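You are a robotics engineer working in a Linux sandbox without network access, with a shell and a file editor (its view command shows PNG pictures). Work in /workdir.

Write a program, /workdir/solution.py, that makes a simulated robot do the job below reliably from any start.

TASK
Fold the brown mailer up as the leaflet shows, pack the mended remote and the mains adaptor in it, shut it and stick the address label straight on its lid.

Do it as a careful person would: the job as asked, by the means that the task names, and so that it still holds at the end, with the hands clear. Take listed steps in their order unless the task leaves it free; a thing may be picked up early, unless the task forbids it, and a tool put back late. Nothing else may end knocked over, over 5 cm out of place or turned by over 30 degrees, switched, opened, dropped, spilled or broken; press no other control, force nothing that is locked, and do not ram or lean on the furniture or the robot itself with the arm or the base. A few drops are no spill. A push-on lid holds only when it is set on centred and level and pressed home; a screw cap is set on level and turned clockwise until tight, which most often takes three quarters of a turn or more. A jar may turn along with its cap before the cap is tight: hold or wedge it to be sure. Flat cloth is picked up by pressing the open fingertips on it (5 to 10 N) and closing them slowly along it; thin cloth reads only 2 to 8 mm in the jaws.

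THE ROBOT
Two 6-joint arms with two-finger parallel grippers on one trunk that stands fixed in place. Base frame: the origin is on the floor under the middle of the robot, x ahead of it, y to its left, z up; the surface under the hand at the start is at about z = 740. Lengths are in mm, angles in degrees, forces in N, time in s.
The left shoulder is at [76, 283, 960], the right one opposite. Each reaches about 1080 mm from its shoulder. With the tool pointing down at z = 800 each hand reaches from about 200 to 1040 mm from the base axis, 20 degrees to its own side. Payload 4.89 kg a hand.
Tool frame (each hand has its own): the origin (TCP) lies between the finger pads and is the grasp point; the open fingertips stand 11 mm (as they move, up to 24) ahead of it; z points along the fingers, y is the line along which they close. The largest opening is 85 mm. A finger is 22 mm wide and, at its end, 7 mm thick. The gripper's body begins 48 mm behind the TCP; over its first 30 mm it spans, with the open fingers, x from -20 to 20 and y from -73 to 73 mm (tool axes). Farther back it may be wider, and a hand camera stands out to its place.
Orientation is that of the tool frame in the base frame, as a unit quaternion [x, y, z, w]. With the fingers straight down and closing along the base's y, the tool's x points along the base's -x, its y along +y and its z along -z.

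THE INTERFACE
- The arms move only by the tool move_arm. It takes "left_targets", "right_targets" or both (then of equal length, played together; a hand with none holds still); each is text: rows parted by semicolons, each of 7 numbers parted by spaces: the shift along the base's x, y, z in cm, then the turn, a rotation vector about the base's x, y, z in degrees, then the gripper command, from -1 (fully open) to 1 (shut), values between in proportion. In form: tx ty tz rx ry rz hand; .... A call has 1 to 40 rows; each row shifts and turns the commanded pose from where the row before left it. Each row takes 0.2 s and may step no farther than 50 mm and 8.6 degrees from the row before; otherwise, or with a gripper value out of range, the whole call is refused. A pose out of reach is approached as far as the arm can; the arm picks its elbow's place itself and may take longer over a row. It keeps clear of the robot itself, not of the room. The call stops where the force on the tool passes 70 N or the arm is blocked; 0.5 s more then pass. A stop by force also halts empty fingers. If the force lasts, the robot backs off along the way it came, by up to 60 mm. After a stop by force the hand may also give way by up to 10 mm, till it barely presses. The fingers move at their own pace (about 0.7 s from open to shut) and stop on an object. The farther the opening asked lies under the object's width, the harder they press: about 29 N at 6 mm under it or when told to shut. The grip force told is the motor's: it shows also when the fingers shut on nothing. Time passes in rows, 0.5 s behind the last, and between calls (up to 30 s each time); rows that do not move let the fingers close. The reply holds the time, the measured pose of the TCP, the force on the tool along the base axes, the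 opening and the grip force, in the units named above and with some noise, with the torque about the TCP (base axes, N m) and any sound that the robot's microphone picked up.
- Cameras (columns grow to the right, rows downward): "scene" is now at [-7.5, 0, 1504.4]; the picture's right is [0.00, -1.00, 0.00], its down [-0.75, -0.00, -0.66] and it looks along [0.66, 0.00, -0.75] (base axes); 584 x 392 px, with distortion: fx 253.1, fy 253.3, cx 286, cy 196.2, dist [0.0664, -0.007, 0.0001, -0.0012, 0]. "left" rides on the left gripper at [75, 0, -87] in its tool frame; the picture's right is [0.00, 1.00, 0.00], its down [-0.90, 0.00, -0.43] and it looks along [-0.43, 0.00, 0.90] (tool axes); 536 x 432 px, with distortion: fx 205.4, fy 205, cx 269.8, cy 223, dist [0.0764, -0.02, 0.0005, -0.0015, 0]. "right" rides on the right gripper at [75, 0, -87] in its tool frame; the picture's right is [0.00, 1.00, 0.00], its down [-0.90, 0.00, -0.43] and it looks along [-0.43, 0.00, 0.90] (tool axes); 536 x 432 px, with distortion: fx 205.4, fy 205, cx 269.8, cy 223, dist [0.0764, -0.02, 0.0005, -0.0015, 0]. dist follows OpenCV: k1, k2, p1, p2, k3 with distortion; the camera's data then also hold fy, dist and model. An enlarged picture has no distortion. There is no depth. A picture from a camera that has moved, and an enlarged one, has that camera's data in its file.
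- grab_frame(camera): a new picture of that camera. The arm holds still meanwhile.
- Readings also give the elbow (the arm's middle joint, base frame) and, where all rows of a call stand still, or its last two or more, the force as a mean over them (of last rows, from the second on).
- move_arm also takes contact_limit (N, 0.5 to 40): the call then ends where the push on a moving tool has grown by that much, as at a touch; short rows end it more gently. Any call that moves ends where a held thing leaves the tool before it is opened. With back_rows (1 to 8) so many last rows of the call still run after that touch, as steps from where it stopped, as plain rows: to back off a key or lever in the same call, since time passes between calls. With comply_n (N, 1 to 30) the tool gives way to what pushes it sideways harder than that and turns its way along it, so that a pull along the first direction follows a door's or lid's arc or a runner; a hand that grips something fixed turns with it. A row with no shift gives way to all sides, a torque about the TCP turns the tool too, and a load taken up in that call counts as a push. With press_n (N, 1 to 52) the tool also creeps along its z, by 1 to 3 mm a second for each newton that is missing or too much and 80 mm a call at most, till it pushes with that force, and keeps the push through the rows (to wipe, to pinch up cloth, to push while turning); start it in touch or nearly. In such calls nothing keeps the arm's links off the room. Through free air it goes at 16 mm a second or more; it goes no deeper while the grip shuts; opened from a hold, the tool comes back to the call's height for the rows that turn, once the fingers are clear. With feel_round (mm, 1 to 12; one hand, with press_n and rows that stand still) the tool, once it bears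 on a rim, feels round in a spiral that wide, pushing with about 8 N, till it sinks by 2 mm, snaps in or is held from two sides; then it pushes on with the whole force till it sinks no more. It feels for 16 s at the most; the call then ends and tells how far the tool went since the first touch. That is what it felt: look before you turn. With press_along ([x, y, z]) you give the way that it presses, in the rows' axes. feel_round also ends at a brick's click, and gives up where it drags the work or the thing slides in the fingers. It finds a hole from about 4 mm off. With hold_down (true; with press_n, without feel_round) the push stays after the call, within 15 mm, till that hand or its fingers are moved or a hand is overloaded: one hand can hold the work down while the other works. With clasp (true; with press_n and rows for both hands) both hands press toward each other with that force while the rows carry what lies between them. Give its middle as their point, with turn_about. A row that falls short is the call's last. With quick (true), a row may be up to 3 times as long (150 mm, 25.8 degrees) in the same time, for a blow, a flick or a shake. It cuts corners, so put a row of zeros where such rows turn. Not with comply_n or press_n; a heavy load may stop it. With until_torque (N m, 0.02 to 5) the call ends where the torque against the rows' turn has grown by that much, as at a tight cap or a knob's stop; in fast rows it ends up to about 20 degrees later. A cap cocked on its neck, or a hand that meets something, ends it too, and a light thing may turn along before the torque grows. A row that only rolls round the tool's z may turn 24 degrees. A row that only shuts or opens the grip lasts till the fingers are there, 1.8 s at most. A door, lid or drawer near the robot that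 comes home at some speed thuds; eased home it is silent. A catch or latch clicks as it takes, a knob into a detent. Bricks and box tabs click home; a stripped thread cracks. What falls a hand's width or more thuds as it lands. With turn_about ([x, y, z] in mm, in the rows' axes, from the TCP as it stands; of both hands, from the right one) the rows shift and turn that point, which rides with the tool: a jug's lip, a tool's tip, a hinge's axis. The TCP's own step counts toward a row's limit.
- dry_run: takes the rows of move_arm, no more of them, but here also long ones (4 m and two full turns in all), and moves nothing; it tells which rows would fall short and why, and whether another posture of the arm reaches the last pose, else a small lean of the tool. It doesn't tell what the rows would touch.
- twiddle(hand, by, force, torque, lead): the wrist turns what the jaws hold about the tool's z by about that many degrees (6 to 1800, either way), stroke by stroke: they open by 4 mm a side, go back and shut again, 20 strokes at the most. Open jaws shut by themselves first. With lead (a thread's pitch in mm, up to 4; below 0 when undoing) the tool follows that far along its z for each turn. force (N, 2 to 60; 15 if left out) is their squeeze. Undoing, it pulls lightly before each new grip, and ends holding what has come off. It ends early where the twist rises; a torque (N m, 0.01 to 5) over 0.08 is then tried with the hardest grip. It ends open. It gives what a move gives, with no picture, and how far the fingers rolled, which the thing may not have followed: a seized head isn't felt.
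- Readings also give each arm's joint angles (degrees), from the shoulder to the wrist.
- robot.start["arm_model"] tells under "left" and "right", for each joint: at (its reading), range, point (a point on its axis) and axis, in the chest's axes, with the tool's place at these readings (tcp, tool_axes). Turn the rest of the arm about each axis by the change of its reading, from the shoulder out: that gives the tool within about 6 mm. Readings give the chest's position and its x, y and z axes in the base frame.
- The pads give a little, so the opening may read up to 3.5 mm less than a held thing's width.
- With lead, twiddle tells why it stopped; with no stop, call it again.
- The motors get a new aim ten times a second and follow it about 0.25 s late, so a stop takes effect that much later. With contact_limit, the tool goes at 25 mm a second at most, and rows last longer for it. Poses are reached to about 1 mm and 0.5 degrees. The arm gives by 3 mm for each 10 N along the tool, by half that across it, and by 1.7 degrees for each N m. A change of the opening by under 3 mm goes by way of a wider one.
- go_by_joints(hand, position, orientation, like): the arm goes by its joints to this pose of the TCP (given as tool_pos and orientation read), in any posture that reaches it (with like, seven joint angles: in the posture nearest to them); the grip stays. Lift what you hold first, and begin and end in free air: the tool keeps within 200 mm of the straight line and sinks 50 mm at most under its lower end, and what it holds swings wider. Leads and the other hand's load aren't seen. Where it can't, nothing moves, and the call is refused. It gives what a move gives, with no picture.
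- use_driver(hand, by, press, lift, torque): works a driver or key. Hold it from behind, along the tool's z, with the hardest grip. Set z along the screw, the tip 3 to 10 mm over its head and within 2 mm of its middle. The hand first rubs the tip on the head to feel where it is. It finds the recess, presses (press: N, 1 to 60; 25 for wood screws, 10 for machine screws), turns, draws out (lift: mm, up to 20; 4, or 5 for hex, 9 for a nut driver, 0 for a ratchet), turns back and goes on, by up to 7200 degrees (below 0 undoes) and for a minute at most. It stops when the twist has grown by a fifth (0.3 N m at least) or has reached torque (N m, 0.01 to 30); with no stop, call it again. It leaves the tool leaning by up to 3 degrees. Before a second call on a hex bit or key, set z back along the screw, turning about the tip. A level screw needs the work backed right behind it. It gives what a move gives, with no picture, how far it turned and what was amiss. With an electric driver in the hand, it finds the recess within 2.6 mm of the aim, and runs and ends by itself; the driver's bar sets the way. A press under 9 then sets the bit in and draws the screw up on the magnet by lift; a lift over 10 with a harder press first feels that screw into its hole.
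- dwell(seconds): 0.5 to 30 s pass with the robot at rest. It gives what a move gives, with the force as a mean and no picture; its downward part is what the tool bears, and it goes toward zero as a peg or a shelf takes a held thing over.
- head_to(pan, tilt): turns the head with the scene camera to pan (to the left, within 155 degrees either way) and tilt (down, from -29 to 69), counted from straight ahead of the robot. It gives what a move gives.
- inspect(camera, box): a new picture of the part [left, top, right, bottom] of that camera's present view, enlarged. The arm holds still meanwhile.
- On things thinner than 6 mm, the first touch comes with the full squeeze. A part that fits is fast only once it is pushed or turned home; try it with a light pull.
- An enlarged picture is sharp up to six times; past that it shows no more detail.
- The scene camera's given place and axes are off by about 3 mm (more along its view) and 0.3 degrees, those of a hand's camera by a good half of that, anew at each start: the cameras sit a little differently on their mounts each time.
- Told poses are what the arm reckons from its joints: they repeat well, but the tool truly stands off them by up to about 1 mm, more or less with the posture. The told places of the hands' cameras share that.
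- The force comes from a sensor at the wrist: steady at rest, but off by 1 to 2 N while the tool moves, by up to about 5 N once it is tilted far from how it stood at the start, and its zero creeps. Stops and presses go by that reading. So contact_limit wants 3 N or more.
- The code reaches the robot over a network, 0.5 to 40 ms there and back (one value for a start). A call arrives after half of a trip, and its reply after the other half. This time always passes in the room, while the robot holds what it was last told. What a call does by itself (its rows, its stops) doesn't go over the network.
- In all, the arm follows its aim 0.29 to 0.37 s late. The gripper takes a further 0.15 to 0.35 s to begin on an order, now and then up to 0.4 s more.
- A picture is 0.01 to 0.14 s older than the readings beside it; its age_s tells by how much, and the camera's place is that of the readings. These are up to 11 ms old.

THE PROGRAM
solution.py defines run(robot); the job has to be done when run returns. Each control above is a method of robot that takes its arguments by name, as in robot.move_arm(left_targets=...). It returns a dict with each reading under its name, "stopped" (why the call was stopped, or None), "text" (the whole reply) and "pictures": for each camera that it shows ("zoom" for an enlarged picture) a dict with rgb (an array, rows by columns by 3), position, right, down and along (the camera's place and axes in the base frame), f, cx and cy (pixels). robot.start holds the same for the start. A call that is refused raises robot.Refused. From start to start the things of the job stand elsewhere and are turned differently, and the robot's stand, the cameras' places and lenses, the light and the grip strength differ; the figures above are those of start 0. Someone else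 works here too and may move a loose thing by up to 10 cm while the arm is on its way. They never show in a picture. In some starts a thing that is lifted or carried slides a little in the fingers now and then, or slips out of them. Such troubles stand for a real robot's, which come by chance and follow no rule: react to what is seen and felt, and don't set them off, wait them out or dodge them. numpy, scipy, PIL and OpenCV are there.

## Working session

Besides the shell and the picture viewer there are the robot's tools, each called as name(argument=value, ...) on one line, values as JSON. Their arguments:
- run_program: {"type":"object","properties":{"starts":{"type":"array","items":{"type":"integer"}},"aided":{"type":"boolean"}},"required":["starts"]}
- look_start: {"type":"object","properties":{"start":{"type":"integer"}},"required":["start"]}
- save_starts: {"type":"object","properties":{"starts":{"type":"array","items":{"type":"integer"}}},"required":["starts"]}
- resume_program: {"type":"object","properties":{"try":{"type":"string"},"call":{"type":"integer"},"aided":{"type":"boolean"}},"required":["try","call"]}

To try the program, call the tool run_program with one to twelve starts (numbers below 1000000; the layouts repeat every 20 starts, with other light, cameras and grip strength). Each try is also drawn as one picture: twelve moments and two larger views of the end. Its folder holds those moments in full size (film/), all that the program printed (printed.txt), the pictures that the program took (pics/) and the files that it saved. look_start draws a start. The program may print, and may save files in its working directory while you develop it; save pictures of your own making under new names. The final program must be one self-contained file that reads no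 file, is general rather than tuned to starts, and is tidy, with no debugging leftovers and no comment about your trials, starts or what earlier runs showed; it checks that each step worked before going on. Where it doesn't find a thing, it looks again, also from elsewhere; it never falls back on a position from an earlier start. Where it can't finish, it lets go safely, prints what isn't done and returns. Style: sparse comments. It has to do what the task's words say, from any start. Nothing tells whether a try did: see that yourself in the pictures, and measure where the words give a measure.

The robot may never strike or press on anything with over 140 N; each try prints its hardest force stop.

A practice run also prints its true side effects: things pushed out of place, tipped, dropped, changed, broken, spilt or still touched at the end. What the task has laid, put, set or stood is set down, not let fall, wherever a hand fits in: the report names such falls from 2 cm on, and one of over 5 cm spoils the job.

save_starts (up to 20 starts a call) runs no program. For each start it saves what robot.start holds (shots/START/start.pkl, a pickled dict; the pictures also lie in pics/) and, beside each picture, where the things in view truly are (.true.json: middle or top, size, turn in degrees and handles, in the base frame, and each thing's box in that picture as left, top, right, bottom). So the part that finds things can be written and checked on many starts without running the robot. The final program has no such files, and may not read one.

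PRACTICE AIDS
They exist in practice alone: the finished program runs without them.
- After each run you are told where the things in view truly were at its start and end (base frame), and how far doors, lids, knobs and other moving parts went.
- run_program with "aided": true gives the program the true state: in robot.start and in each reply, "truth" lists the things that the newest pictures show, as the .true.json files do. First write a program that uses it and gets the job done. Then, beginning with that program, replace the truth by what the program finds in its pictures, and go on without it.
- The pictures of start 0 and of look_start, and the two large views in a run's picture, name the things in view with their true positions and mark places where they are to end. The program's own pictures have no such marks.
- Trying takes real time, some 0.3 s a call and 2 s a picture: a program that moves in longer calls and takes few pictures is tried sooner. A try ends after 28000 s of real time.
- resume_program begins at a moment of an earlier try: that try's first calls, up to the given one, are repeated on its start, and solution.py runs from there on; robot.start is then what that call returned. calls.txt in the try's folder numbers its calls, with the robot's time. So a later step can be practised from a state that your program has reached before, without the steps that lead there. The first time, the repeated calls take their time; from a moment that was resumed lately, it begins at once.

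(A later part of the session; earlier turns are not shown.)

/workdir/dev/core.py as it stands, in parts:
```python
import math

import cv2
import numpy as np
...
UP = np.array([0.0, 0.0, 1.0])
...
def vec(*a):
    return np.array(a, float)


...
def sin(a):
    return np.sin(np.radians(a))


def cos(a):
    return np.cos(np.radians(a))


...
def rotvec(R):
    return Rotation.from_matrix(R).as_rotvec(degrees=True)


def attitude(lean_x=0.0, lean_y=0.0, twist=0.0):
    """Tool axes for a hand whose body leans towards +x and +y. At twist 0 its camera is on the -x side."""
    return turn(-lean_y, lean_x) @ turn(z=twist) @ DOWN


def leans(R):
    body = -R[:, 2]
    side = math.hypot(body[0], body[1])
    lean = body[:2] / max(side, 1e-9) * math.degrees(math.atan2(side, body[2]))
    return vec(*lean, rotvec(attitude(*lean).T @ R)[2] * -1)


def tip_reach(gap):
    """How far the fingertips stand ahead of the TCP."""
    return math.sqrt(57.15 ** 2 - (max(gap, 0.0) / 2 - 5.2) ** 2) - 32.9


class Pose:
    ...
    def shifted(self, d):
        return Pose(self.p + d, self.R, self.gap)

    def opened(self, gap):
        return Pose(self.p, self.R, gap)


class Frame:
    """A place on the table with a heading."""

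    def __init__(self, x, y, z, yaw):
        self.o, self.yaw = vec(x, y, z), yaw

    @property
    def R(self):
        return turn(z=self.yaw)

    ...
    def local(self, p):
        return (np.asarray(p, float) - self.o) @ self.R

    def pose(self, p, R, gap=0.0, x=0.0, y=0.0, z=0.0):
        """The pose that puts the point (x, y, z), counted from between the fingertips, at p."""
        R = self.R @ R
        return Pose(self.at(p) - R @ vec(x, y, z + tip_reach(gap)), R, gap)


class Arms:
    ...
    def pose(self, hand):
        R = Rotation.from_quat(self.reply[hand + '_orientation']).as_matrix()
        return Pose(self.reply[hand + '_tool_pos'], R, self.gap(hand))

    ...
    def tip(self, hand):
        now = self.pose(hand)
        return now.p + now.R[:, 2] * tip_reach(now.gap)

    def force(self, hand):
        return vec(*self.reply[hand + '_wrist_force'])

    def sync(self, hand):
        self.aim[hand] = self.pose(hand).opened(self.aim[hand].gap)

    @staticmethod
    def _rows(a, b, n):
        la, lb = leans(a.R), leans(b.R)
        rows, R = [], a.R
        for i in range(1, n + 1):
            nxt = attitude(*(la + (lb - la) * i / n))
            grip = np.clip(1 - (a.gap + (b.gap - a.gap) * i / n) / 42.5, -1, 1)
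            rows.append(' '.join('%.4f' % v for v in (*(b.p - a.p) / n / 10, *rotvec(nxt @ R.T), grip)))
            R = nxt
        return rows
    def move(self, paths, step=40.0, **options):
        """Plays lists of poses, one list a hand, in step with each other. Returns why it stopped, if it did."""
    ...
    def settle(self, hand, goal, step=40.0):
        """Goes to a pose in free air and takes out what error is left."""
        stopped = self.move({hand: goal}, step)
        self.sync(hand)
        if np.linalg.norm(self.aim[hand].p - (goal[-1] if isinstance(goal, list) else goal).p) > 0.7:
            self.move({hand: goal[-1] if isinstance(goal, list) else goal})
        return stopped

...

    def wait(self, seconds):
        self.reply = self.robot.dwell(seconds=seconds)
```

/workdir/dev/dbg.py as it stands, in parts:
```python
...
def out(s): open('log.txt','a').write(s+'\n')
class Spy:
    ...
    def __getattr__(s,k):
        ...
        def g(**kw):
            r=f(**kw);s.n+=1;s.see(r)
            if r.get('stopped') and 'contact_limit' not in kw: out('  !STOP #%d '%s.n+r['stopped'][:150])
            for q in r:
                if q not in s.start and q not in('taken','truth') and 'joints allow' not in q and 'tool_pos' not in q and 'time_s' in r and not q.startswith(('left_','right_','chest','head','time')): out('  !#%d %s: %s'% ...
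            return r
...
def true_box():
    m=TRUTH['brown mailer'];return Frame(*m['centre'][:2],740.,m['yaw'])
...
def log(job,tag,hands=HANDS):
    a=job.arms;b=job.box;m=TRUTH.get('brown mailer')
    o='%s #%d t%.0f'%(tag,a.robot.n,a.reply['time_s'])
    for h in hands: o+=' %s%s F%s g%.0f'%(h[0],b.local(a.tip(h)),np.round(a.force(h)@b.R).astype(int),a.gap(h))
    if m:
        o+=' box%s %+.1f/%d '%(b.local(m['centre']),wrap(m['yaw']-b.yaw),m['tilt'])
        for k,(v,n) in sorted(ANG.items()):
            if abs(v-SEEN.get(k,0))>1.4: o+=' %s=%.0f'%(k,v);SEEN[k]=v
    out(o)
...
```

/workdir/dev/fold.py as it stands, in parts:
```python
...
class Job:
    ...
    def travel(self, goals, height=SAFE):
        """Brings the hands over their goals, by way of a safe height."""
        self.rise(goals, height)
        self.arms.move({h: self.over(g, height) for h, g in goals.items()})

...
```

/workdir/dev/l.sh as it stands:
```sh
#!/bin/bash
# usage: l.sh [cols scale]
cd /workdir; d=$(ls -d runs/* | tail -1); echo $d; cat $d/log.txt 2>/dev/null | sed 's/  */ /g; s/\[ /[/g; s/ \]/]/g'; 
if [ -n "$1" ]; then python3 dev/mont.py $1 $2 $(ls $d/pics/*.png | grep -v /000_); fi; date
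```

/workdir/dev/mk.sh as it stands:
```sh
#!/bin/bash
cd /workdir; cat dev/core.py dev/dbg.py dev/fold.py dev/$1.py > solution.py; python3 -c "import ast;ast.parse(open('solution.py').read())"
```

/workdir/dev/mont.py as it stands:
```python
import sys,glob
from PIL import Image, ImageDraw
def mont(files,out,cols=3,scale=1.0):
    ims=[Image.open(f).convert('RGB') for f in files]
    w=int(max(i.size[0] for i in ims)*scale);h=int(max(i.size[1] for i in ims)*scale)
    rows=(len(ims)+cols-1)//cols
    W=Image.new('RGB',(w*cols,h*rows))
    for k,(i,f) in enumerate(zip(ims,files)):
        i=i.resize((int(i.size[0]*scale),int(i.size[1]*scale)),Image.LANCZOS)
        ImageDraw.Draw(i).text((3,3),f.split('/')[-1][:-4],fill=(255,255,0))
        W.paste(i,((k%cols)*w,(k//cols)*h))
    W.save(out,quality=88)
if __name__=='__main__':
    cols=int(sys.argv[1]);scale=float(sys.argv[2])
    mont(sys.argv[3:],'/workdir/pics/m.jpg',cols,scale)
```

View /workdir/runs/010_start0/film.png

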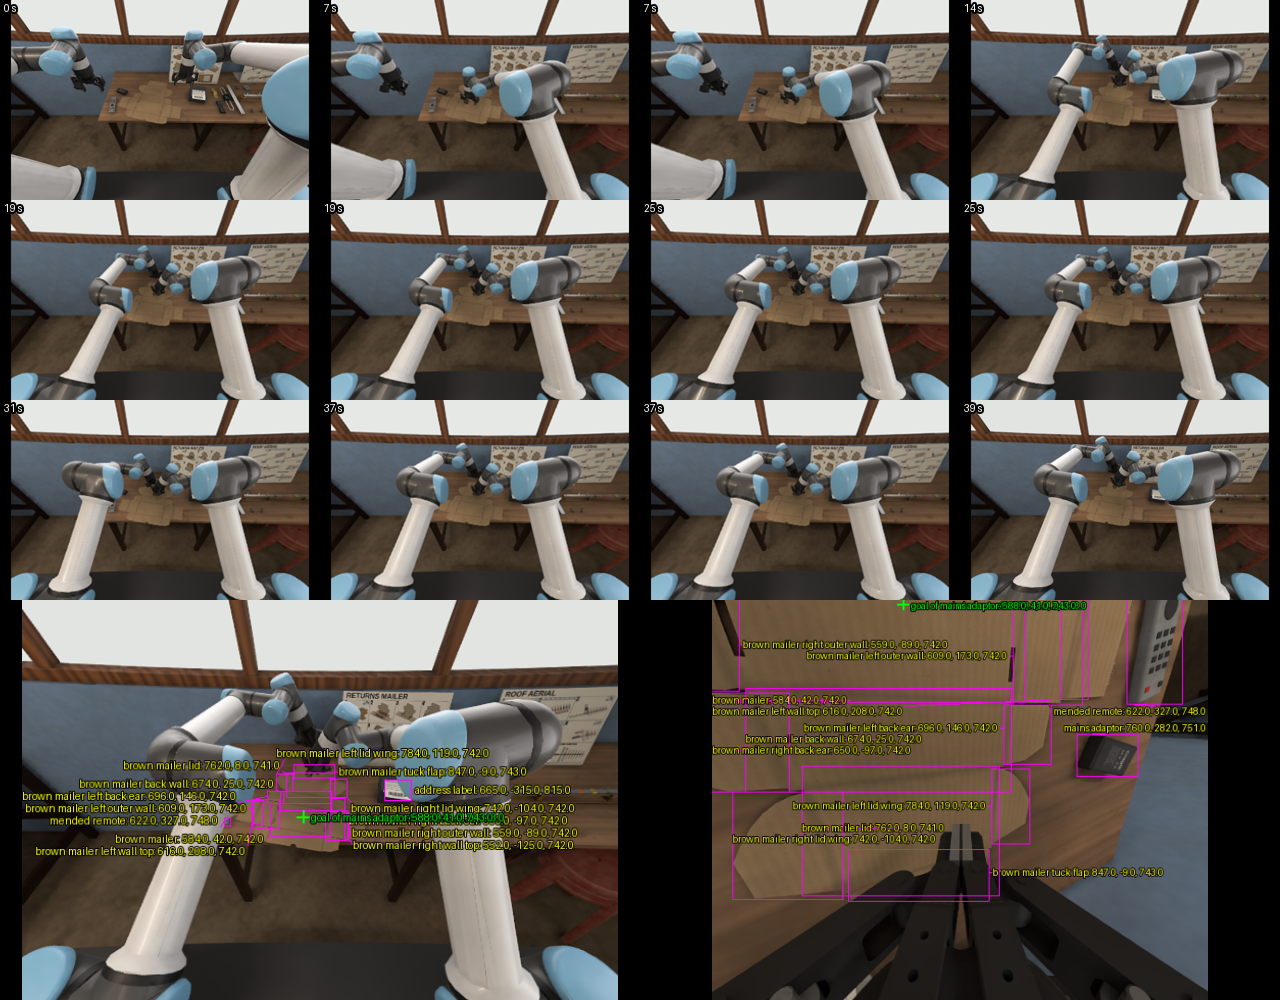

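```bash
cd /workdir; cat dev/e4.py | head -70; for d in runs/006* runs/007*; do echo $d; head -20 $d/log.txt 2>/dev/null| cut -c1-220 | sed 's/  */ /g'; done
```

```text
def run(robot):
    b=Dev(robot)
    zl=unit([.55,0,-1]);Y=(-1,0,0);U=50;zr=unit([-.45,0,-1])
    b.go(left=b.tip(U,45,60,zl,Y,1),right=b.tip(U,-150,60,zr,Y,1))
    b.go(left=b.tip(U,45,12,zl,Y,1),right=b.tip(U,-150,-1,zr,Y,1)); b.log('above')
    r=robot.move_arm(left_targets=';'.join(['0 0 0 0 0 0 1']*8),press_n=28,press_along=[0,0,-1],hold_down=True); b.last=r; b.log('hold')
    b.go(right=b.tip(U,-131,-1,zr,Y,1),step=3); b.log('edge')
    for a in (5,10,20,30,40,50,60):
        rr=65-4
        b.go(right=b.tip(U,-59-rr*np.cos(np.radians(a))-11,-1+rr*np.sin(np.radians(a)),zr,Y,1),step=5); b.log('arc%d'%a)
    b.shot((0,-60,30),140)
    if b.now.get('fW',50)<10: return
    for A in (60,75,90,110,130):
        w=45 if A<140 else 30
        v=-59-(65*np.cos(np.radians(A)) if A<90 else w/np.tan(np.radians(A)))-12.5
        b.go(right=b.tip(U,v,w,zr,Y,1),step=10); b.log('push%d'%A)
        b.last=robot.dwell(seconds=1);b.log('dwell')
        b.go(right=[b.tip(U,-140,45,zr,Y,1)],step=10); b.log('free')
        if A in(90,130):
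            b.shot((0,-60,30),140)
            b.last=robot.dwell(seconds=10);b.log('dwell10')
        b.go(right=[b.tip(U,-140,10,zr,Y,1)],step=10)
runs/006_start0
runs/007_start0
above t=4.0 l[49.7 45.7 12.6] F[-0.8 0. 0.1] g0.0 r[ 50.7 -150.2 -1.6] F[ 1.2 -1.5 -0.1] g0.0 box[0. 0. 1.] -104.0/0 
hold t=6.2 l[49.6 46. 3. ] F[-1.4 -8.5 29.6] g0.0 r[ 50.9 -150.5 -1.2] F[ 0.8 -1.3 0.1] g0.0 box[0. 0. 1.] -104.0/0 
edge t=8.2 l[49.2 47. 3. ] F[-1.8 -2.8 26.6] g0.0 r[ 49.7 -133.6 -1.2] F[ 2. -10.4 0.2] g0.0 box[-0.2 1. 1. ] -104.0/0 
arc5 t=9.2 l[49. 47.8 2.9] F[-1.1 -0.3 27.8] g0.0 r[ 50.2 -132.5 3.5] F[ 0.9 -12.2 -0.9] g0.0 box[0.5 2.2 1. ] -104.0/0 fW=4
arc10 t=10.2 l[49. 48.6 3. ] F[-0.2 2.5 26.8] g0.0 r[ 50.4 -131.1 9.3] F[ 2.1 -14.9 -1.1] g0.0 box[0.2 3.2 2. ] -104.0/0 fW=9
arc20 t=11.4 l[48.9 49.4 3. ] F[-0.5 4.7 26.6] g0.0 r[ 49.7 -127.9 20.1] F[ 3. -14.8 -0.9] g0.0 box[0.2 3.2 2. ] -104.0/0 fW=19
arc30 t=12.5 l[48.8 49.5 3. ] F[-0.6 4.7 26.7] g0.0 r[ 49.8 -123.6 29.8] F[ 2.1 -16.5 3. ] g0.0 box[0.2 3.2 1. ] -104.0/0 fW=29
arc40 t=13.7 l[48.8 49.6 3. ] F[-0.6 4.8 26.3] g0.0 r[ 49.4 -114.2 39.8] F[ 2.5 -11.3 3.4] g0.0 box[0. 4.1 1. ] -104.0/0 fW=44
arc50 t=14.7 l[48.8 49.6 3. ] F[-0.6 4.3 27. ] g0.0 r[ 49.9 -108. 45.3] F[-0.9 -8.6 2. ] g0.0 box[0. 4.1 1. ] -104.0/0 fW=51
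arc60 t=15.9 l[48.8 49.6 3. ] F[-0.3 4.2 27. ] g0.0 r[ 50.4 -99.8 50.6] F[ 0.9 -5.7 -0.9] g0.0 box[0. 4.1 1. ] -104.0/0 fW=60
shot t=15.9 l[48.8 49.6 3. ] F[-0.3 4.2 27. ] g0.0 r[ 50.4 -99.8 50.6] F[ 0.9 -5.7 -0.9] g0.0 box[0. 4.1 1. ] -104.0/0 fW=60
push60 t=16.7 l[48.9 49.6 3. ] F[-0.5 4.4 27.3] g0.0 r[ 50.2 -103.2 46.6] F[ 2.5 -5.6 1.9] g0.0 box[0. 4.1 1. ] -104.0/0 fW=56
dwell t=18.2 l[48.8 49.6 3. ] F[-0.1 4. 27.2] g0.0 r[ 50.2 -103.2 46.6] F[ 2.4 -5.8 2. ] g0.0 box[0. 4.1 1. ] -104.0/0 fW=56
free t=19.6 l[48.8 49.6 3. ] F[-0.1 4.2 26.9] g0.0 r[ 49.9 -138.4 43.6] F[ 1.8 -1. 0. ] g0.0 box[0. 4.1 1. ] -104.0/0 fW=28
push75 t=22.9 l[48.8 49.6 2.9] F[-1. 2.8 29. ] g0.0 r[ 49.5 -89.4 44.5] F[ 1.2 -5.2 -2.3] g0.0 box[0. 4.1 2. ] -104.0/0 fW=70
dwell t=24.4 l[48.8 49.6 2.9] F[-0.9 2.7 28.9] g0.0 r[ 49.4 -89.2 44.7] F[ 1.7 -4.6 -1.8] g0.0 box[0. 4.1 2. ] -104.0/0 fW=70
free t=26.2 l[48.8 49.5 2.9] F[-1. 2.7 29.1] g0.0 r[ 50.4 -139.1 45.4] F[ 2.1 -1.1 -0.3] g0.0 box[0. 4.1 1. ] -104.0/0 fW=35
push90 t=29.8 l[48.8 49.5 3. ] F[-1. 2.8 27.4] g0.0 r[ 50. -72.1 44.2] F[ 1.2 -4.7 -2. ] g0.0 box[0.2 3.2 2. ] -104.0/0 fW=86
dwell t=31.3 l[48.8 49.5 3. ] F[-0.9 3. 27.5] g0.0 r[ 50.1 -72. 44.2] F[ 1.1 -4.7 -2. ] g0.0 box[0.2 3.2 2. ] -104.0/0 fW=86
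free t=33.3 l[48.9 49.4 3. ] F[-0.9 3.2 27.6] g0.0 r[ 49.8 -139.4 46. ] F[ 1.5 -1.3 0.1] g0.0 box[0.2 3.2 1. ] -104.0/0 fW=44
```

```bash
cd /workdir; cat > dev/e7.py <<'EOF'
def run(robot):
    job=Job(Spy(robot));a=job.arms;job.box=b=true_box()
    P=b.local([540,-280,740])
    for gap in (0,40):
      for lx,ly,tw in ((0,0,90),(25,0,90),(0,-25,90),(45,0,90)):
        if gap and lx: continue
        R=attitude(lx,ly,tw)
        job.travel({'right':b.pose(P,R,gap)},30)
        z0=6+(0 if not lx else 7*sin(lx))+11*abs(sin(ly))
        a.settle('right',b.pose(P+UP*z0,R,gap));a.wait(.5);f0=a.force('right')
        s=''
        for k in range(1,11):
            a.move({'right':[b.pose(P+UP*(z0-3-1.3*k),R,gap)]*3})
            f=a.force('right')-f0
            s+=' %.1f:%.1f'%(b.local(a.tip('right'))[2],f[2])
            if f[2]>16: break
        out('gap %d lean %d %d: %s'%(gap,lx,ly,s))
EOF
dev/mk.sh e7
```

```text
(no output)
```

run_program(starts=[0], aided=true)

```text
start 0: the program ran to its end; ended at 80 s after 71 calls; force stops 0; side effects: none; picture: runs/011_start0/film.png
truly, at the start (base frame, mm): brown mailer middle [606.0, 53.0, 741.0], turned -104.0 degrees; mended remote middle [622.0, 327.0, 748.0], turned -84.0 degrees; brown mailer inside top [610.0, 52.0, 743.0], turned -104.0 degrees; mains adaptor middle [760.0, 282.0, 751.0], turned -24.0 degrees; address label middle [665.0, -315.0, 815.0], turned -101.0 degrees; brown mailer right inner wall middle [556.0, -146.0, 741.0], turned to 0.0 degrees (shut 90.0, open 0.0); brown mailer right wall top middle [565.0, -111.0, 741.0], turned to 0.0 degrees (shut 90.0, open 0.0); brown mailer right outer wall middle [573.0, -77.0, 741.0], turned to -0.0 degrees (shut 90.0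, open 0.0); brown mailer right back ear middle [663.0, -89.0, 741.0], turned to 0.0 degrees (shut 90.0, open 0.0); label feeder middle [701.0, -322.0, 777.0], turned -101.0 degrees; brown mailer right front ear middle [488.0, -45.0, 741.0], turned to -0.0 degrees (shut 90.0, open 0.0); brown mailer right lid wing middle [755.0, -101.0, 741.0], turned to 0.0 degrees (shut 90.0, open 0.0); brown mailer left front ear middle [548.0, 195.0, 741.0], turned to -0.0 degrees (shut 90.0, open 0.0); brown mailer left inner wall middle [655.0, 252.0, 741.0], turned to 0.0 degrees (shut 90.0, open 0.0); brown mailer back wall middle [695.0, 31.0, 741.0], turned to -0.0 degrees (shut 90.0, open 0.0); brown mailer left wall top middle [647.0, 217.0, 741.0], turned to 0.0 degrees (shut 90.0, open 0.0)
truly, at the end (base frame, mm): brown mailer middle [606.0, 53.0, 741.0], turned -104.0 degrees; mended remote middle [622.0, 327.0, 748.0], turned -84.0 degrees; brown mailer inside top [610.0, 52.0, 743.0], turned -104.0 degrees; mains adaptor middle [760.0, 282.0, 751.0], turned -24.0 degrees; address label middle [665.0, -315.0, 815.0], turned -101.0 degrees; brown mailer right inner wall middle [556.0, -146.0, 741.0], turned to 0.0 degrees (shut 90.0, open 0.0); brown mailer right wall top middle [565.0, -111.0, 741.0], turned to 0.0 degrees (shut 90.0, open 0.0); label feeder middle [701.0, -322.0, 777.0], turned -101.0 degrees; brown mailer right outer wall middle [573.0, -77.0, 741.0], turned to -0.0 degrees (shut 90.0, open 0.0); mast saddle middle [605.0, -480.0, 748.0], turned 0.0 degrees; brown mailer right back ear middle [663.0, -89.0, 741.0], turned to 0.0 degrees (shut 90.0, open 0.0); brown mailer right front ear middle [488.0, -45.0, 741.0], turned to -0.0 degrees (shut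 90.0, open 0.0); brown mailer right lid wing middle [755.0, -101.0, 741.0], turned to 0.0 degrees (shut 90.0, open 0.0); mast strap middle [755.0, -480.0, 747.0], turned 0.0 degrees; folded dipole middle [685.0, -545.0, 758.0], turned -90.0 degrees; brown mailer left front ear middle [548.0, 195.0, 741.0], turned to -0.0 degrees (shut 90.0, open 0.0)
truly, parts that move: brown mailer right inner wall turns from 90 (shut) to 0 (open) degrees: 0 at the start, 0 to 0 on the way, 0 at the end; brown mailer right wall top turns from 90 (shut) to 0 (open) degrees: 0 at the start, 0 to 0 on the way, 0 at the end; brown mailer right outer wall turns from 90 (shut) to 0 (open) degrees: -0 at the start, -0 to -0 on the way, -0 at the end; brown mailer right back ear turns from 90 (shut) to 0 (open) degrees: 0 at the start, 0 to 0 on the way, 0 at the end; brown mailer right front ear turns from 90 (shut) to 0 (open) degrees: -0 at the start, -0 to -0 on the way, -0 at the end; brown mailer right lid wing turns from 90 (shut) to 0 (open) degrees: 0 at the start, 0 to 0 on the way, 0 at the end; brown mailer left front ear turns from 90 (shut) to 0 (open) degrees: -0 at the start, -0 to -0 on the way, -0 at the end; brown mailer left inner wall turns from 90 (shut) to 0 (open) degrees: 0 at the start, 0 to 0 on the way, 0 at the end
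```

```bash
cd /workdir; dev/l.sh
```

```text
runs/011_start0
gap 0 lean 0 0: 2.2:0.3 0.8:0.2 0.2:1.1 0.2:6.4 0.1:8.5 0.1:11.0 0.1:16.4
gap 0 lean 25 0: 3.8:0.4 2.6:0.3 1.9:1.5 1.8:5.9 1.8:9.4 1.8:11.3 1.8:14.2 1.7:19.9
gap 0 lean 0 -25: 6.7:0.0 4.7:0.4 4.7:2.5 4.7:5.1 4.8:10.0 4.7:12.6 4.7:15.4 4.7:20.1
gap 0 lean 45 0: 6.8:0.3 4.6:-0.4 3.5:-0.7 3.4:2.5 3.3:6.0 3.4:12.8 3.3:16.3
gap 40 lean 0 0: 1.2:0.5 0.5:1.1 0.4:5.0 0.5:7.5 0.4:10.3 0.4:15.9 0.4:18.4
 !STOP #60 stopped in row 1 (right hand): the held thing left the tool; the commanded pose is now the measured one
 !#60 stopped in row 1 (right hand): the held thing left the tool; the commanded pose is now the measured one
gap 40 lean 0 -25: 6.8:-0.5 5.2:1.1 5.2:2.7 5.2:5.4 5.2:10.1 5.2:13.0 5.1:15.5 5.2:18.8
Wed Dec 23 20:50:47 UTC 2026
```

```bash
cd /workdir; cat > dev/e7.py <<'EOF'
def run(robot):
    job=Job(Spy(robot));a=job.arms;job.box=b=Frame(584,42,740,-101)
    a.aim['left'].gap=0
    log(job,'start')
    R=attitude(-25,0,90)
    p0=b.local(a.tip('left'))
    for inter in (2.5,4):
        a.settle('left',[b.pose(p0+(0,12,40),R),b.pose(p0+(0,12,0.3),R)])
        r=58.9-inter
        a.move({'left':b.pose((p0[0],238.5+r+11,p0[2]+.3),R)},3);log(job,'edge')
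        for ang in (4,8,12,16,20,25,30,40,50):
            a.move({'left':b.pose((p0[0],238.5+r*cos(ang)+11,p0[2]+.3+r*sin(ang)),R)},5);log(job,'a%d'%ang)
            if ANG['T'][0]<ang-8: break
        a.move({'left':b.pose(p0+(0,12,40),R)})
EOF
dev/mk.sh e7
```

```text
(no output)
```

resume_program(try="010_start0", call=13, aided=true)

```text
start 0: the program ran to its end; ended at 46 s after 24 calls; force stops 0; side effects: px mailer lid is still touched; picture: runs/012_start0/film.png
truly, at the start (base frame, mm): brown mailer middle [606.0, 53.0, 741.0], turned -104.0 degrees; mended remote middle [622.0, 327.0, 748.0], turned -84.0 degrees; brown mailer inside top [610.0, 52.0, 743.0], turned -104.0 degrees; mains adaptor middle [760.0, 282.0, 751.0], turned -24.0 degrees; address label middle [665.0, -315.0, 815.0], turned -101.0 degrees; brown mailer right inner wall middle [556.0, -146.0, 741.0], turned to 0.0 degrees (shut 90.0, open 0.0); brown mailer right wall top middle [565.0, -111.0, 741.0], turned to 0.0 degrees (shut 90.0, open 0.0); brown mailer right outer wall middle [573.0, -77.0, 741.0], turned to -0.0 degrees (shut 90.0, open 0.0); brown mailer right back ear middle [663.0, -89.0, 741.0], turned to 0.0 degrees (shut 90.0, open 0.0); label feeder middle [701.0, -322.0, 777.0], turned -101.0 degrees; brown mailer right front ear middle [488.0, -45.0, 741.0], turned to -0.0 degrees (shut 90.0, open 0.0); brown mailer right lid wing middle [755.0, -101.0, 741.0], turned to 0.0 degrees (shut 90.0, open 0.0); brown mailer left front ear middle [548.0, 195.0, 741.0], turned to -0.0 degrees (shut 90.0, open 0.0); brown mailer left inner wall middle [655.0, 252.0, 741.0], turned to 0.0 degrees (shut 90.0, open 0.0); brown mailer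 back wall middle [695.0, 31.0, 741.0], turned to -0.0 degrees (shut 90.0, open 0.0); brown mailer left wall top middle [647.0, 217.0, 741.0], turned to 0.0 degrees (shut 90.0, open 0.0)
truly, at the end (base frame, mm): brown mailer middle [584.0, 42.0, 742.0], turned -101.0 degrees; mended remote middle [622.0, 327.0, 748.0], turned -84.0 degrees; brown mailer inside top [588.0, 41.0, 743.0], turned -101.0 degrees; mains adaptor middle [760.0, 282.0, 751.0], turned -24.0 degrees; address label middle [665.0, -315.0, 815.0], turned -101.0 degrees; brown mailer lid middle [763.0, 8.0, 741.0], turned to 0.1 degrees (shut 90.0, open 0.0); brown mailer back wall middle [674.0, 25.0, 741.0], turned to -0.1 degrees (shut 90.0, open 0.0); brown mailer tuck flap middle [845.0, -8.0, 753.0], turned to 23.0 degrees (shut 90.0, open 0.0); brown mailer right lid wing middle [742.0, -104.0, 742.0], turned to 0.2 degrees (shut 90.0, open 0.0); brown mailer left lid wing middle [784.0, 119.0, 742.0], turned to 0.2 degrees (shut 90.0, open 0.0); brown mailer right back ear middle [650.0, -97.0, 742.0], turned to 0.2 degrees (shut 90.0, open 0.0); brown mailer left back ear middle [696.0, 147.0, 742.0], turned to 0.1 degrees (shut 90.0, open 0.0); brown mailer right outer wall middle [559.0, -89.0, 742.0], turned to 0.0 degrees (shut 90.0, open 0.0); brown mailer left outer wall middle [609.0, 173.0, 742.0], turned to 0.1 degrees (shut 90.0, open 0.0); brown mailer right wall top middle [553.0, -124.0, 742.0], turned to 0.0 degrees (shut 90.0, open 0.0); brown mailer left wall top middle [616.0, 208.0, 742.0], turned to 0.0 degrees (shut 90.0, open 0.0)
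truly, parts that move: brown mailer right inner wall turns from 90 (shut) to 0 (open) degrees: 0 at the start, 0 to 0 on the way, 0 at the end; brown mailer right wall top turns from 90 (shut) to 0 (open) degrees: 0 at the start, 0 to 0 on the way, 0 at the end; brown mailer right outer wall turns from 90 (shut) to 0 (open) degrees: -0 at the start, -0 to -0 on the way, 0 at the end; brown mailer right back ear turns from 90 (shut) to 0 (open) degrees: 0 at the start, 0 to 0.2 on the way, 0.2 at the end; brown mailer right front ear turns from 90 (shut) to 0 (open) degrees: -0 at the start, -0 to -0 on the way, 0 at the end; brown mailer right lid wing turns from 90 (shut) to 0 (open) degrees: 0 at the start, 0 to 0.2 on the way, 0.2 at the end; brown mailer left front ear turns from 90 (shut) to 0 (open) degrees: -0 at the start, -0 to -0 on the way, 0 at the end; brown mailer left inner wall turns from 90 (shut) to 0 (open) degrees: 0 at the start, 0 to 0 on the way, 0 at the end
```

```bash
cd /workdir; dev/l.sh
```

```text
runs/012_start0
start #0 t24 l[6.4 308.6 1.4] F[-1 3 1] g0 r[-6.2 145. 3.5] F[5 -7 22] g0 box[0. 0. 1.] +0.0/0 
edge #2 t26 l[6.2 308.7 1.5] F[-1 9 0] g0 r[-6.3 145.1 3.5] F[5 -7 22] g0 box[0. 0. 1.] +0.0/0 
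a4 #3 t27 l[6.3 308.2 5.2] F[-1 8 -1] g0 r[-6.3 145.1 3.5] F[5 -7 22] g0 box[0. 0. 1.] +0.0/0 T=4
a8 #4 t28 l[6.2 308.2 8.9] F[-1 8 -2] g0 r[-6.3 145.1 3.5] F[5 -7 22] g0 box[0. 0. 1.] +0.0/0 T=7
a12 #5 t29 l[6.3 307.4 12.4] F[0 9 -2] g0 r[-6.3 145.1 3.5] F[5 -7 22] g0 box[0. 0. 2.] +0.0/0 T=11
a16 #6 t30 l[6. 306.6 16.1] F[-1 10 -2] g0 r[-6.3 145.1 3.5] F[5 -7 22] g0 box[0. 0. 1.] +0.0/0 T=14
a20 #7 t30 l[6.2 305.3 20.] F[-1 9 -3] g0 r[-6.3 145.1 3.6] F[5 -7 22] g0 box[0. 0. 2.] +0.0/0 T=18
a25 #8 t31 l[6.2 303.5 25.] F[-1 9 -2] g0 r[-6.3 145.1 3.5] F[5 -7 22] g0 box[0. 0. 2.] +0.0/0 T=24
a30 #9 t32 l[6.3 301.4 29.5] F[-2 9 0] g0 r[-6.3 145.1 3.5] F[5 -7 22] g0 box[0. 0. 2.] +0.0/0 T=29
a40 #10 t33 l[6.2 295.4 38.4] F[0 7 0] g0 r[-6.3 145.1 3.5] F[5 -7 22] g0 box[0. 0. 2.] +0.0/0 T=39
a50 #11 t34 l[6.3 288.1 46.3] F[0 8 2] g0 r[-6.3 145.1 3.5] F[5 -7 22] g0 box[0. 0. 2.] +0.0/0 T=49
edge #14 t38 l[6.3 305.5 2.1] F[1 5 0] g0 r[-6.4 145.2 3.5] F[4 -7 21] g0 box[0. 0. 2.] +0.0/0 T=20
a4 #15 t38 l[6.4 304.9 5.4] F[-1 0 -1] g0 r[-6.4 145.2 3.5] F[5 -7 21] g0 box[0. 0. 2.] +0.0/0 T=22
a8 #16 t39 l[6.6 304.6 9.] F[-1 1 -1] g0 r[-6.4 145.2 3.5] F[4 -7 21] g0 box[0. 0. 2.] +0.0/0 
a12 #17 t40 l[5.8 304.1 13.1] F[-1 2 0] g0 r[-6.5 145.1 3.5] F[4 -7 21] g0 box[0. 0. 2.] +0.0/0 T=24
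a16 #18 t41 l[5.9 302.9 16.7] F[-2 2 -1] g0 r[-6.5 145.1 3.5] F[4 -7 21] g0 box[0. 0. 2.] +0.0/0 T=27
a20 #19 t42 l[6.4 301.9 19.6] F[-1 2 -1] g0 r[-6.5 145.1 3.5] F[5 -7 21] g0 box[0. 0. 2.] +0.0/0 T=30
a25 #20 t43 l[5.9 299.3 25.] F[0 2 0] g0 r[-6.5 145.1 3.5] F[4 -6 21] g0 box[0. 0. 2.] +0.0/0 T=34
a30 #21 t43 l[6.2 297.9 28.6] F[-2 3 -2] g0 r[-6.5 145.1 3.5] F[4 -7 21] g0 box[0. 0. 2.] +0.0/0 T=37
a40 #22 t44 l[6.2 292.6 36.2] F[-1 3 -2] g0 r[-6.5 145.1 3.5] F[5 -7 21] g0 box[0. 0. 2.] +0.0/0 T=45
a50 #23 t45 l[6.6 285.8 42.6] F[-1 4 -2] g0 r[-6.5 145.2 3.5] F[4 -6 21] g0 box[0. 0. 2.] +0.0/0 T=54
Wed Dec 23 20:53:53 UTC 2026
```

```bash
cd /workdir; python3 - <<'EOF'
import re
s=open('dev/core.py').read()
a=s.index("    @staticmethod\n    def _rows"); b=s.index("    def wait(")
new='''    def _play(self, paths, step, options):
        poses = {h: [self.aim[h]] for h in paths}
        for i in range(max(map(len, paths.values()))):
            legs = {h: (poses[h][-1], p[min(i, len(p) - 1)]) for h, p in paths.items()}
            n = math.ceil(max(max(np.linalg.norm(b.p - a.p) / step, 1,
                                  np.abs(leans(b.R) - leans(a.R)) @ (.75, .75, 1) / min(7.5, 2 + step / 2))
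                              for a, b in legs.values()) - 1e-6)
            for h, (a, b) in legs.items():
                poses[h] += [a.toward(b, k / n) for k in range(1, n + 1)]
        for k in range(0, len(poses[h]) - 1, 40):
            targets = {h + '_targets': ';'.join(map(Pose.row, p[k:k + 40], p[k + 1:])) for h, p in poses.items()}
            self.reply = self.robot.move_arm(**targets, **options)
            stopped = self.reply['stopped']
            if stopped:
                row = re.search(r'row (\\d+)', stopped)
                done = k + (int(row.group(1)) if row else 1)
                for h, p in poses.items():
                    self.aim[h] = self.pose(h).opened(p[done].gap)
                return stopped, {h: p[done:] for h, p in poses.items()}
        self.aim.update({h: p[-1] for h, p in poses.items()})
        return None, None

    def move(self, paths, step=40.0, carrying=False, **options):
        """Plays lists of poses, one list a hand, in step with each other. Returns why it stopped, if it did."""
        paths = {h: p if isinstance(p, list) else [p] for h, p in paths.items()}
        for _ in range(4):
            stopped, paths = self._play(paths, step, options)
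            if carrying or not stopped or 'left the tool' not in stopped:
                break
        return stopped

    def settle(self, hand, goal, step=40.0):
        """Goes to a pose in free air and takes out what error is left."""
        stopped = self.move({hand: goal}, step)
        last = goal[-1] if isinstance(goal, list) else goal
        if not stopped and np.linalg.norm(self.pose(hand).p - last.p) > 0.9:
            self.sync(hand)
            self.move({hand: last})
        return stopped

    def touch(self, hand, goal, limit=4.0):
        return self.move({hand: goal}, 2.0, contact_limit=limit) is not None

    def push(self, hand, along, newtons, path=None, step=5.0, **options):
        """Keeps a force along a direction, at rest or through a path."""
        stopped = self.move({hand: path or [self.aim[hand]] * 7}, step, press_n=newtons,
                            press_along=[float(v) for v in along], **options)
        now = self.pose(hand)
        give = 0.15 * (along + now.R[:, 2] * (now.R[:, 2] @ along))
        self.aim[hand] = Pose(now.p + give * newtons, self.aim[hand].R, self.aim[hand].gap)
        return stopped

    def grip(self, hand, gap):
        self.aim[hand] = self.aim[hand].opened(gap)
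        self.move({hand: [self.aim[hand]] * 2})

'''
s=s[:a]+new+s[b:]
s=s.replace("import math\n","import math\nimport re\n")
s=s.replace('''        return Pose(self.p, self.R, gap)

''','''        return Pose(self.p, self.R, gap)

    def toward(self, other, share):
        a, b = leans(self.R), leans(other.R)
        return Pose(self.p + (other.p - self.p) * share, attitude(*(a + (b - a) * share)),
                    self.gap + (other.gap - self.gap) * share)

    def row(self, to):
        grip = np.clip(1 - to.gap / 42.5, -1, 1)
        return ' '.join('%.4f' % v for v in (*(to.p - self.p) / 10, *rotvec(to.R @ self.R.T), grip))

''',1)
open('dev/core.py','w').write(s)
EOF
cat > dev/fold.py <<'EOF'


SAFE = 170.0


class Job:
    def __init__(self, robot):
        self.arms = Arms(robot)
        self.box = None
        self.holder = None

    def rise(self, hands, height=SAFE):
        paths = {h: self.over(self.arms.aim[h], height) for h in hands}
        paths = {h: p for h, p in paths.items() if p.p[2] > self.arms.aim[h].p[2] + 1}
        if paths:
            self.arms.move(paths)
        for h in paths:
            self.arms.sync(h)

    def over(self, pose, height=SAFE):
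        tip = pose.p[2] + pose.R[2, 2] * tip_reach(pose.gap)
        return pose.shifted(UP * max(0.0, self.box.o[2] + height - tip))

    def travel(self, goals, height=SAFE):
        """Brings the hands over their goals, by way of a safe height."""
        self.rise(goals, height)
        self.arms.move({h: self.over(g, height) for h, g in goals.items()})

    def hold(self, hand, pose, newtons=26.0):
        self.arms.move({hand: pose.shifted(UP * 7)})
        self.arms.push(hand, -UP, newtons, hold_down=True)
        self.holder = hand, self.arms.tip(hand)

    def follow(self):
        """The card moves with the finger that holds it down."""
        hand, was = self.holder
        now = self.arms.tip(hand)
        self.box.o[:2] += (now - was)[:2]
        self.holder = hand, now

    def flip(self, hand, R, hinge, outward, length, to, seconds=0.0):
        """Lifts a flat panel by pushing on its edge and folds it over."""
        arms, box = self.arms, self.box
        hinge, outward = vec(*hinge, 1.5), vec(*outward, 0)
        inward = -box.R @ outward
        corner = dict(x=-11.0 * np.sign(R[:, 0] @ outward), y=-4.3 * np.sign(R[2, 1]))

        def at(radius, angle, off=0.0):
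            p = hinge + outward * (radius * cos(angle) + off * sin(angle)) + UP * (radius * sin(angle) - off * cos(angle))
            return box.pose(p, R, 0.0, **corner)

        arms.settle(hand, at(length + 8, 0, -7))
        arms.touch(hand, at(length + 8, 0, 8))
        log(self, 'table', [hand])
        drop = UP * (arms.pose(hand).p[2] + 0.9 - at(length, 0).p[2])
        arms.move({hand: at(length + 6, 0).shifted(drop)})
        arms.push(hand, inward, 10)
        log(self, 'edge', [hand])
        start = arms.aim[hand].p - at(length, 0).p
        arms.push(hand, inward, 10, [at(length, a).shifted(start) for a in range(3, 52, 3)])
        log(self, 'up50', [hand])
        self.follow()
        arms.move({hand: [at(length - 5, 60, 1.5), at(length - 10, 72, 1.5)]}, 8)
        arms.sync(hand)
        log(self, 'up72', [hand])
        sweep = [at(length - 15, a, 1.5) for a in np.linspace(85, to, 10)]
        arms.move({hand: sweep}, 12)
        log(self, 'over', [hand])
        if seconds:
            arms.wait(seconds)
            log(self, 'held', [hand])
        arms.move({hand: sweep[::-1] + [at(length - 5, 60, 8)]}, 15)
        log(self, 'free', [hand])
        self.follow()
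        return at

    def crease_flap(self):
        box = self.box
        work, keep = attitude(-25, 0, 90), attitude(25, 0, 90)
        self.travel({'left': box.pose((0, 320, 0), work), 'right': box.pose((0, 145, 3), keep)}, 90)
        self.hold('right', box.pose((0, 145, 3), keep))
        return self.flip('left', work, (0, 238.5), (0, 1), 58, 174)
EOF
cat > dev/e7.py <<'EOF'
def run(robot):
    job=Job(Spy(robot));a=job.arms;job.box=b=true_box()
    at=job.crease_flap();h='left'
    for t in (10,30,90):
        sweep=[at(43,x,1.5) for x in np.linspace(70,174,10)]
        a.move({h:sweep},15)
        for i in range(max(1,t//30)): a.wait(min(t,30));
        log(job,'held%d'%t,[h])
        a.move({h:sweep[::-1]},15);log(job,'free',[h])
    a.wait(30);log(job,'rest',[h])
    a.move({h:[at(75,70),at(75,100),at(75,125),at(75,150,-22)]},15)
    R=attitude(-25,0,90)
    def back(x): return b.pose((0,238.5+40*cos(x)-1.5*sin(x),1.5+40*sin(x)+1.5*cos(x)),R,0,x=-11,y=4.3*-np.sign(R[2,1]))
    for x in (70,40,5):
        sweep=[back(y) for y in np.linspace(135,x,10)]
        a.move({h:sweep},15);log(job,'back%d'%x,[h])
        a.move({h:sweep[::-1]},15);log(job,'free',[h])
EOF
dev/mk.sh e7
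```

```text
(no output)
```

resume_program(try="010_start0", call=5, aided=true)

```text
start 0: the program ran to its end; ended at 233 s after 30 calls; force stops 0; side effects: px mailer lid is still touched; picture: runs/013_start0/film.png
truly, at the start (base frame, mm): brown mailer middle [606.0, 53.0, 741.0], turned -104.0 degrees; mended remote middle [622.0, 327.0, 748.0], turned -84.0 degrees; brown mailer inside top [610.0, 52.0, 743.0], turned -104.0 degrees; mains adaptor middle [760.0, 282.0, 751.0], turned -24.0 degrees; address label middle [665.0, -315.0, 815.0], turned -101.0 degrees; brown mailer right inner wall middle [556.0, -146.0, 741.0], turned to 0.0 degrees (shut 90.0, open 0.0); brown mailer right wall top middle [565.0, -111.0, 741.0], turned to 0.0 degrees (shut 90.0, open 0.0); brown mailer right outer wall middle [573.0, -77.0, 741.0], turned to -0.0 degrees (shut 90.0, open 0.0); brown mailer right back ear middle [663.0, -89.0, 741.0], turned to 0.0 degrees (shut 90.0, open 0.0); label feeder middle [701.0, -322.0, 777.0], turned -101.0 degrees; brown mailer right front ear middle [488.0, -45.0, 741.0], turned to -0.0 degrees (shut 90.0, open 0.0); brown mailer right lid wing middle [755.0, -101.0, 741.0], turned to 0.0 degrees (shut 90.0, open 0.0); brown mailer left front ear middle [548.0, 195.0, 741.0], turned to -0.0 degrees (shut 90.0, open 0.0); brown mailer left inner wall middle [655.0, 252.0, 741.0], turned to 0.0 degrees (shut 90.0, open 0.0); brown mailer back wall middle [695.0, 31.0, 741.0], turned to -0.0 degrees (shut 90.0, open 0.0); brown mailer left wall top middle [647.0, 217.0, 741.0], turned to 0.0 degrees (shut 90.0, open 0.0)
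truly, at the end (base frame, mm): brown mailer middle [585.0, 42.0, 742.0], turned -101.0 degrees; mended remote middle [622.0, 327.0, 748.0], turned -84.0 degrees; brown mailer inside top [589.0, 41.0, 743.0], turned -101.0 degrees; mains adaptor middle [760.0, 282.0, 751.0], turned -24.0 degrees; address label middle [665.0, -315.0, 815.0], turned -101.0 degrees; brown mailer lid middle [763.0, 8.0, 741.0], turned to 0.1 degrees (shut 90.0, open 0.0); brown mailer back wall middle [675.0, 25.0, 741.0], turned to -0.1 degrees (shut 90.0, open 0.0); brown mailer tuck flap middle [848.0, -8.0, 742.0], turned to 0.1 degrees (shut 90.0, open 0.0); brown mailer right lid wing middle [743.0, -104.0, 742.0], turned to 0.4 degrees (shut 90.0, open 0.0); brown mailer left lid wing middle [785.0, 119.0, 742.0], turned to 0.4 degrees (shut 90.0, open 0.0); brown mailer right back ear middle [650.0, -97.0, 742.0], turned to 0.3 degrees (shut 90.0, open 0.0); brown mailer left back ear middle [697.0, 147.0, 742.0], turned to 0.2 degrees (shut 90.0, open 0.0); brown mailer right outer wall middle [560.0, -89.0, 742.0], turned to 0.0 degrees (shut 90.0, open 0.0); brown mailer left outer wall middle [610.0, 173.0, 742.0], turned to -0.0 degrees (shut 90.0, open 0.0); brown mailer right wall top middle [553.0, -124.0, 742.0], turned to 0.0 degrees (shut 90.0, open 0.0); brown mailer left wall top middle [617.0, 208.0, 742.0], turned to 0.0 degrees (shut 90.0, open 0.0)
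truly, parts that move: brown mailer right inner wall turns from 90 (shut) to 0 (open) degrees: 0 at the start, 0 to 0 on the way, 0 at the end; brown mailer right wall top turns from 90 (shut) to 0 (open) degrees: 0 at the start, 0 to 0 on the way, 0 at the end; brown mailer right outer wall turns from 90 (shut) to 0 (open) degrees: -0 at the start, -0 to -0 on the way, 0 at the end; brown mailer right back ear turns from 90 (shut) to 0 (open) degrees: 0 at the start, 0 to 0.3 on the way, 0.3 at the end; brown mailer right front ear turns from 90 (shut) to 0 (open) degrees: -0 at the start, -0 to -0 on the way, 0 at the end; brown mailer right lid wing turns from 90 (shut) to 0 (open) degrees: 0 at the start, 0 to 0.4 on the way, 0.4 at the end; brown mailer left front ear turns from 90 (shut) to 0 (open) degrees: -0 at the start, -0 to -0 on the way, 0 at the end; brown mailer left inner wall turns from 90 (shut) to 0 (open) degrees: 0 at the start, 0 to 0 on the way, 0 at the end
```

```bash
cd /workdir; dev/l.sh
```

```text
runs/013_start0
 !#5 stopped in row 8 (left hand): the force on the tool changed by as much as was asked; the commanded pose now lies on the row's line, as far along as the tool got
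table #5 t22 l[3.9 316.7 1.5] F[0 0 0] g0 box[0. 0. 2.] +0.0/0 
edge #7 t24 l[4.3 308.4 3.6] F[1 9 -1] g0 box[0. 0. 2.] +0.0/0 
up50 #8 t28 l[3.9 265.7 47.1] F[-1 0 0] g0 box[0. 0. 2.] +0.0/0 
up72 #9 t30 l[4.3 266.7 48.6] F[-1 0 -1] g0 box[0. -0.1 2.] +0.0/0 
over #10 t32 l[3.8 207.3 8.9] F[0 1 0] g0 box[0. -0.1 2.] +0.0/0 
free #11 t36 l[4.4 282.8 45.2] F[0 1 -1] g0 box[0. -0.1 2.] +0.0/0 
held10 #13 t49 l[3.9 207. 9.3] F[-1 1 0] g0 box[0.1 -0.3 2.] +0.0/0 
free #14 t51 l[4. 265.7 42.7] F[-1 -1 -1] g0 box[0.1 -0.3 2.] +0.0/0 
held30 #16 t84 l[4.2 206.9 9.8] F[-1 1 -1] g0 box[-0.1 0.7 2.] +0.0/0 
free #17 t87 l[4. 265.5 43.2] F[-1 0 -1] g0 box[-0.1 0.7 2.] +0.0/0 
held90 #21 t181 l[4. 207.4 9.1] F[-1 1 0] g0 box[-0.1 0.7 2.] +0.0/0 
free #22 t184 l[4. 265.3 43.4] F[0 0 0] g0 box[-0.1 0.7 2.] +0.0/0 
rest #23 t214 l[3.8 265.5 43.] F[-1 1 -1] g0 box[-0.1 0.7 2.] +0.0/0 
back70 #25 t220 l[3.4 239.5 42.2] F[-1 1 -1] g0 box[-0.1 0.7 2.] +0.0/0 
free #26 t223 l[3.6 198.4 31.2] F[-1 1 0] g0 box[-0.1 0.7 2.] +0.0/0 
back40 #27 t225 l[3.5 257. 30.2] F[-1 1 0] g0 box[-0.1 0.7 2.] +0.0/0 
free #28 t228 l[3.6 198.4 30.9] F[-1 1 0] g0 box[-0.1 0.7 2.] +0.0/0 
back5 #29 t231 l[3.6 267.6 8.8] F[-1 0 0] g0 box[-0.1 0.7 2.] +0.0/0 
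free #30 t233 l[3.3 198.4 31.3] F[0 1 0] g0 box[-0.1 0.7 2.] +0.0/0 
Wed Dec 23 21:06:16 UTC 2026
```

```bash
cd /workdir; python3 - <<'EOF'
s=open('dev/dbg.py').read()
s=s.replace("""o+=' %s%s F%s g%.0f'%(h[0],b.local(a.tip(h)),np.round(a.force(h)@b.R).astype(int),a.gap(h))""","""o+=' %s%s e%s F%s'%(h[0],b.local(a.tip(h)),(a.pose(h).p-a.aim[h].p)@b.R,np.round(a.force(h)@b.R).astype(int))+(' g%.1f'%a.gap(h) if a.gap(h)>.5 else '')""")
s=s.replace("""and 'time_s' in r and""","""and 'time_s' in r and not q.startswith('stopped') and""")
open('dev/dbg.py','w').write(s)
EOF
cat > dev/e7.py <<'EOF'
def run(robot):
    job=Job(Spy(robot));a=job.arms;job.box=b=true_box();h='left'
    R=attitude(-25,0,90);keep=attitude(25,0,90)
    job.travel({'left': b.pose((0, 320, 0), R), 'right': b.pose((0, 145, 3), keep)}, 90)
    job.hold('right', b.pose((0, 145, 3), keep));log(job,'hold')
    at=lambda r,x,up=0: b.pose((0,238.5+r*cos(x),r*sin(x)+up),R,0,x=11,y=-4.3*np.sign(R[2,1]))
    out(str(R))
    a.move({h:at(66,0,8)});log(job,'above',[h])
    a.touch(h,at(66,0,-6));log(job,'touch',[h])
    a.wait(.5);log(job,'wait',[h])
    z=a.pose(h).p[2]-at(66,0).p[2]
    a.move({h:at(64,0,z+.8)});log(job,'low',[h])
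    a.push(h,b.R@vec(0,-1,0),10);log(job,'edge',[h])
    s=a.aim[h].p-at(58,0).p
    for xs in ((2,4),(6,8),(11,14),(17,20),(23,26,29,32)):
        a.push(h,b.R@vec(0,-1,0),10,[at(58,x).shifted(s) for x in xs]);log(job,'a%d'%xs[-1],[h])
        if ANG['T'][0]<xs[-1]-8: break
        s=s+b.R@vec(0,1,0)*((a.aim[h].p-at(58,xs[-1]).p-s)@b.R[:,1])
EOF
dev/mk.sh e7
```

```text
(no output)
```

resume_program(try="010_start0", call=5, aided=true)

```text
start 0: the program ran to its end; ended at 28 s after 11 calls; force stops 0; side effects: px mailer lid is still touched; picture: runs/014_start0/film.png
truly, at the start (base frame, mm): brown mailer middle [606.0, 53.0, 741.0], turned -104.0 degrees; mended remote middle [622.0, 327.0, 748.0], turned -84.0 degrees; brown mailer inside top [610.0, 52.0, 743.0], turned -104.0 degrees; mains adaptor middle [760.0, 282.0, 751.0], turned -24.0 degrees; address label middle [665.0, -315.0, 815.0], turned -101.0 degrees; brown mailer right inner wall middle [556.0, -146.0, 741.0], turned to 0.0 degrees (shut 90.0, open 0.0); brown mailer right wall top middle [565.0, -111.0, 741.0], turned to 0.0 degrees (shut 90.0, open 0.0); brown mailer right outer wall middle [573.0, -77.0, 741.0], turned to -0.0 degrees (shut 90.0, open 0.0); brown mailer right back ear middle [663.0, -89.0, 741.0], turned to 0.0 degrees (shut 90.0, open 0.0); label feeder middle [701.0, -322.0, 777.0], turned -101.0 degrees; brown mailer right front ear middle [488.0, -45.0, 741.0], turned to -0.0 degrees (shut 90.0, open 0.0); brown mailer right lid wing middle [755.0, -101.0, 741.0], turned to 0.0 degrees (shut 90.0, open 0.0); brown mailer left front ear middle [548.0, 195.0, 741.0], turned to -0.0 degrees (shut 90.0, open 0.0); brown mailer left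 inner wall middle [655.0, 252.0, 741.0], turned to 0.0 degrees (shut 90.0, open 0.0); brown mailer back wall middle [695.0, 31.0, 741.0], turned to -0.0 degrees (shut 90.0, open 0.0); brown mailer left wall top middle [647.0, 217.0, 741.0], turned to 0.0 degrees (shut 90.0, open 0.0)
truly, at the end (base frame, mm): brown mailer middle [584.0, 42.0, 742.0], turned -101.0 degrees; mended remote middle [622.0, 327.0, 748.0], turned -84.0 degrees; brown mailer inside top [588.0, 41.0, 743.0], turned -101.0 degrees; mains adaptor middle [760.0, 282.0, 751.0], turned -24.0 degrees; address label middle [665.0, -315.0, 815.0], turned -101.0 degrees; brown mailer lid middle [762.0, 8.0, 741.0], turned to 0.1 degrees (shut 90.0, open 0.0); brown mailer tuck flap middle [847.0, -8.0, 742.0], turned to 0.2 degrees (shut 90.0, open 0.0); brown mailer back wall middle [674.0, 25.0, 741.0], turned to -0.1 degrees (shut 90.0, open 0.0); brown mailer right lid wing middle [742.0, -104.0, 742.0], turned to 0.3 degrees (shut 90.0, open 0.0); brown mailer right back ear middle [650.0, -97.0, 742.0], turned to 0.2 degrees (shut 90.0, open 0.0); brown mailer left lid wing middle [784.0, 119.0, 742.0], turned to 0.2 degrees (shut 90.0, open 0.0); brown mailer left back ear middle [696.0, 146.0, 742.0], turned to 0.1 degrees (shut 90.0, open 0.0); brown mailer right outer wall middle [559.0, -89.0, 742.0], turned to 0.0 degrees (shut 90.0, open 0.0); brown mailer left outer wall middle [609.0, 173.0, 742.0], turned to 0.1 degrees (shut 90.0, open 0.0); brown mailer right wall top middle [552.0, -125.0, 742.0], turned to 0.0 degrees (shut 90.0, open 0.0); brown mailer left wall top middle [616.0, 208.0, 742.0], turned to 0.0 degrees (shut 90.0, open 0.0)
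truly, parts that move: brown mailer right inner wall turns from 90 (shut) to 0 (open) degrees: 0 at the start, 0 to 0 on the way, 0 at the end; brown mailer right wall top turns from 90 (shut) to 0 (open) degrees: 0 at the start, 0 to 0 on the way, 0 at the end; brown mailer right outer wall turns from 90 (shut) to 0 (open) degrees: -0 at the start, -0 to -0 on the way, 0 at the end; brown mailer right back ear turns from 90 (shut) to 0 (open) degrees: 0 at the start, 0 to 0.2 on the way, 0.2 at the end; brown mailer right front ear turns from 90 (shut) to 0 (open) degrees: -0 at the start, -0 to -0 on the way, 0 at the end; brown mailer right lid wing turns from 90 (shut) to 0 (open) degrees: 0 at the start, 0 to 0.3 on the way, 0.3 at the end; brown mailer left front ear turns from 90 (shut) to 0 (open) degrees: -0 at the start, -0 to -0 on the way, 0 at the end; brown mailer left inner wall turns from 90 (shut) to 0 (open) degrees: 0 at the start, 0 to 0 on the way, 0 at the end
```

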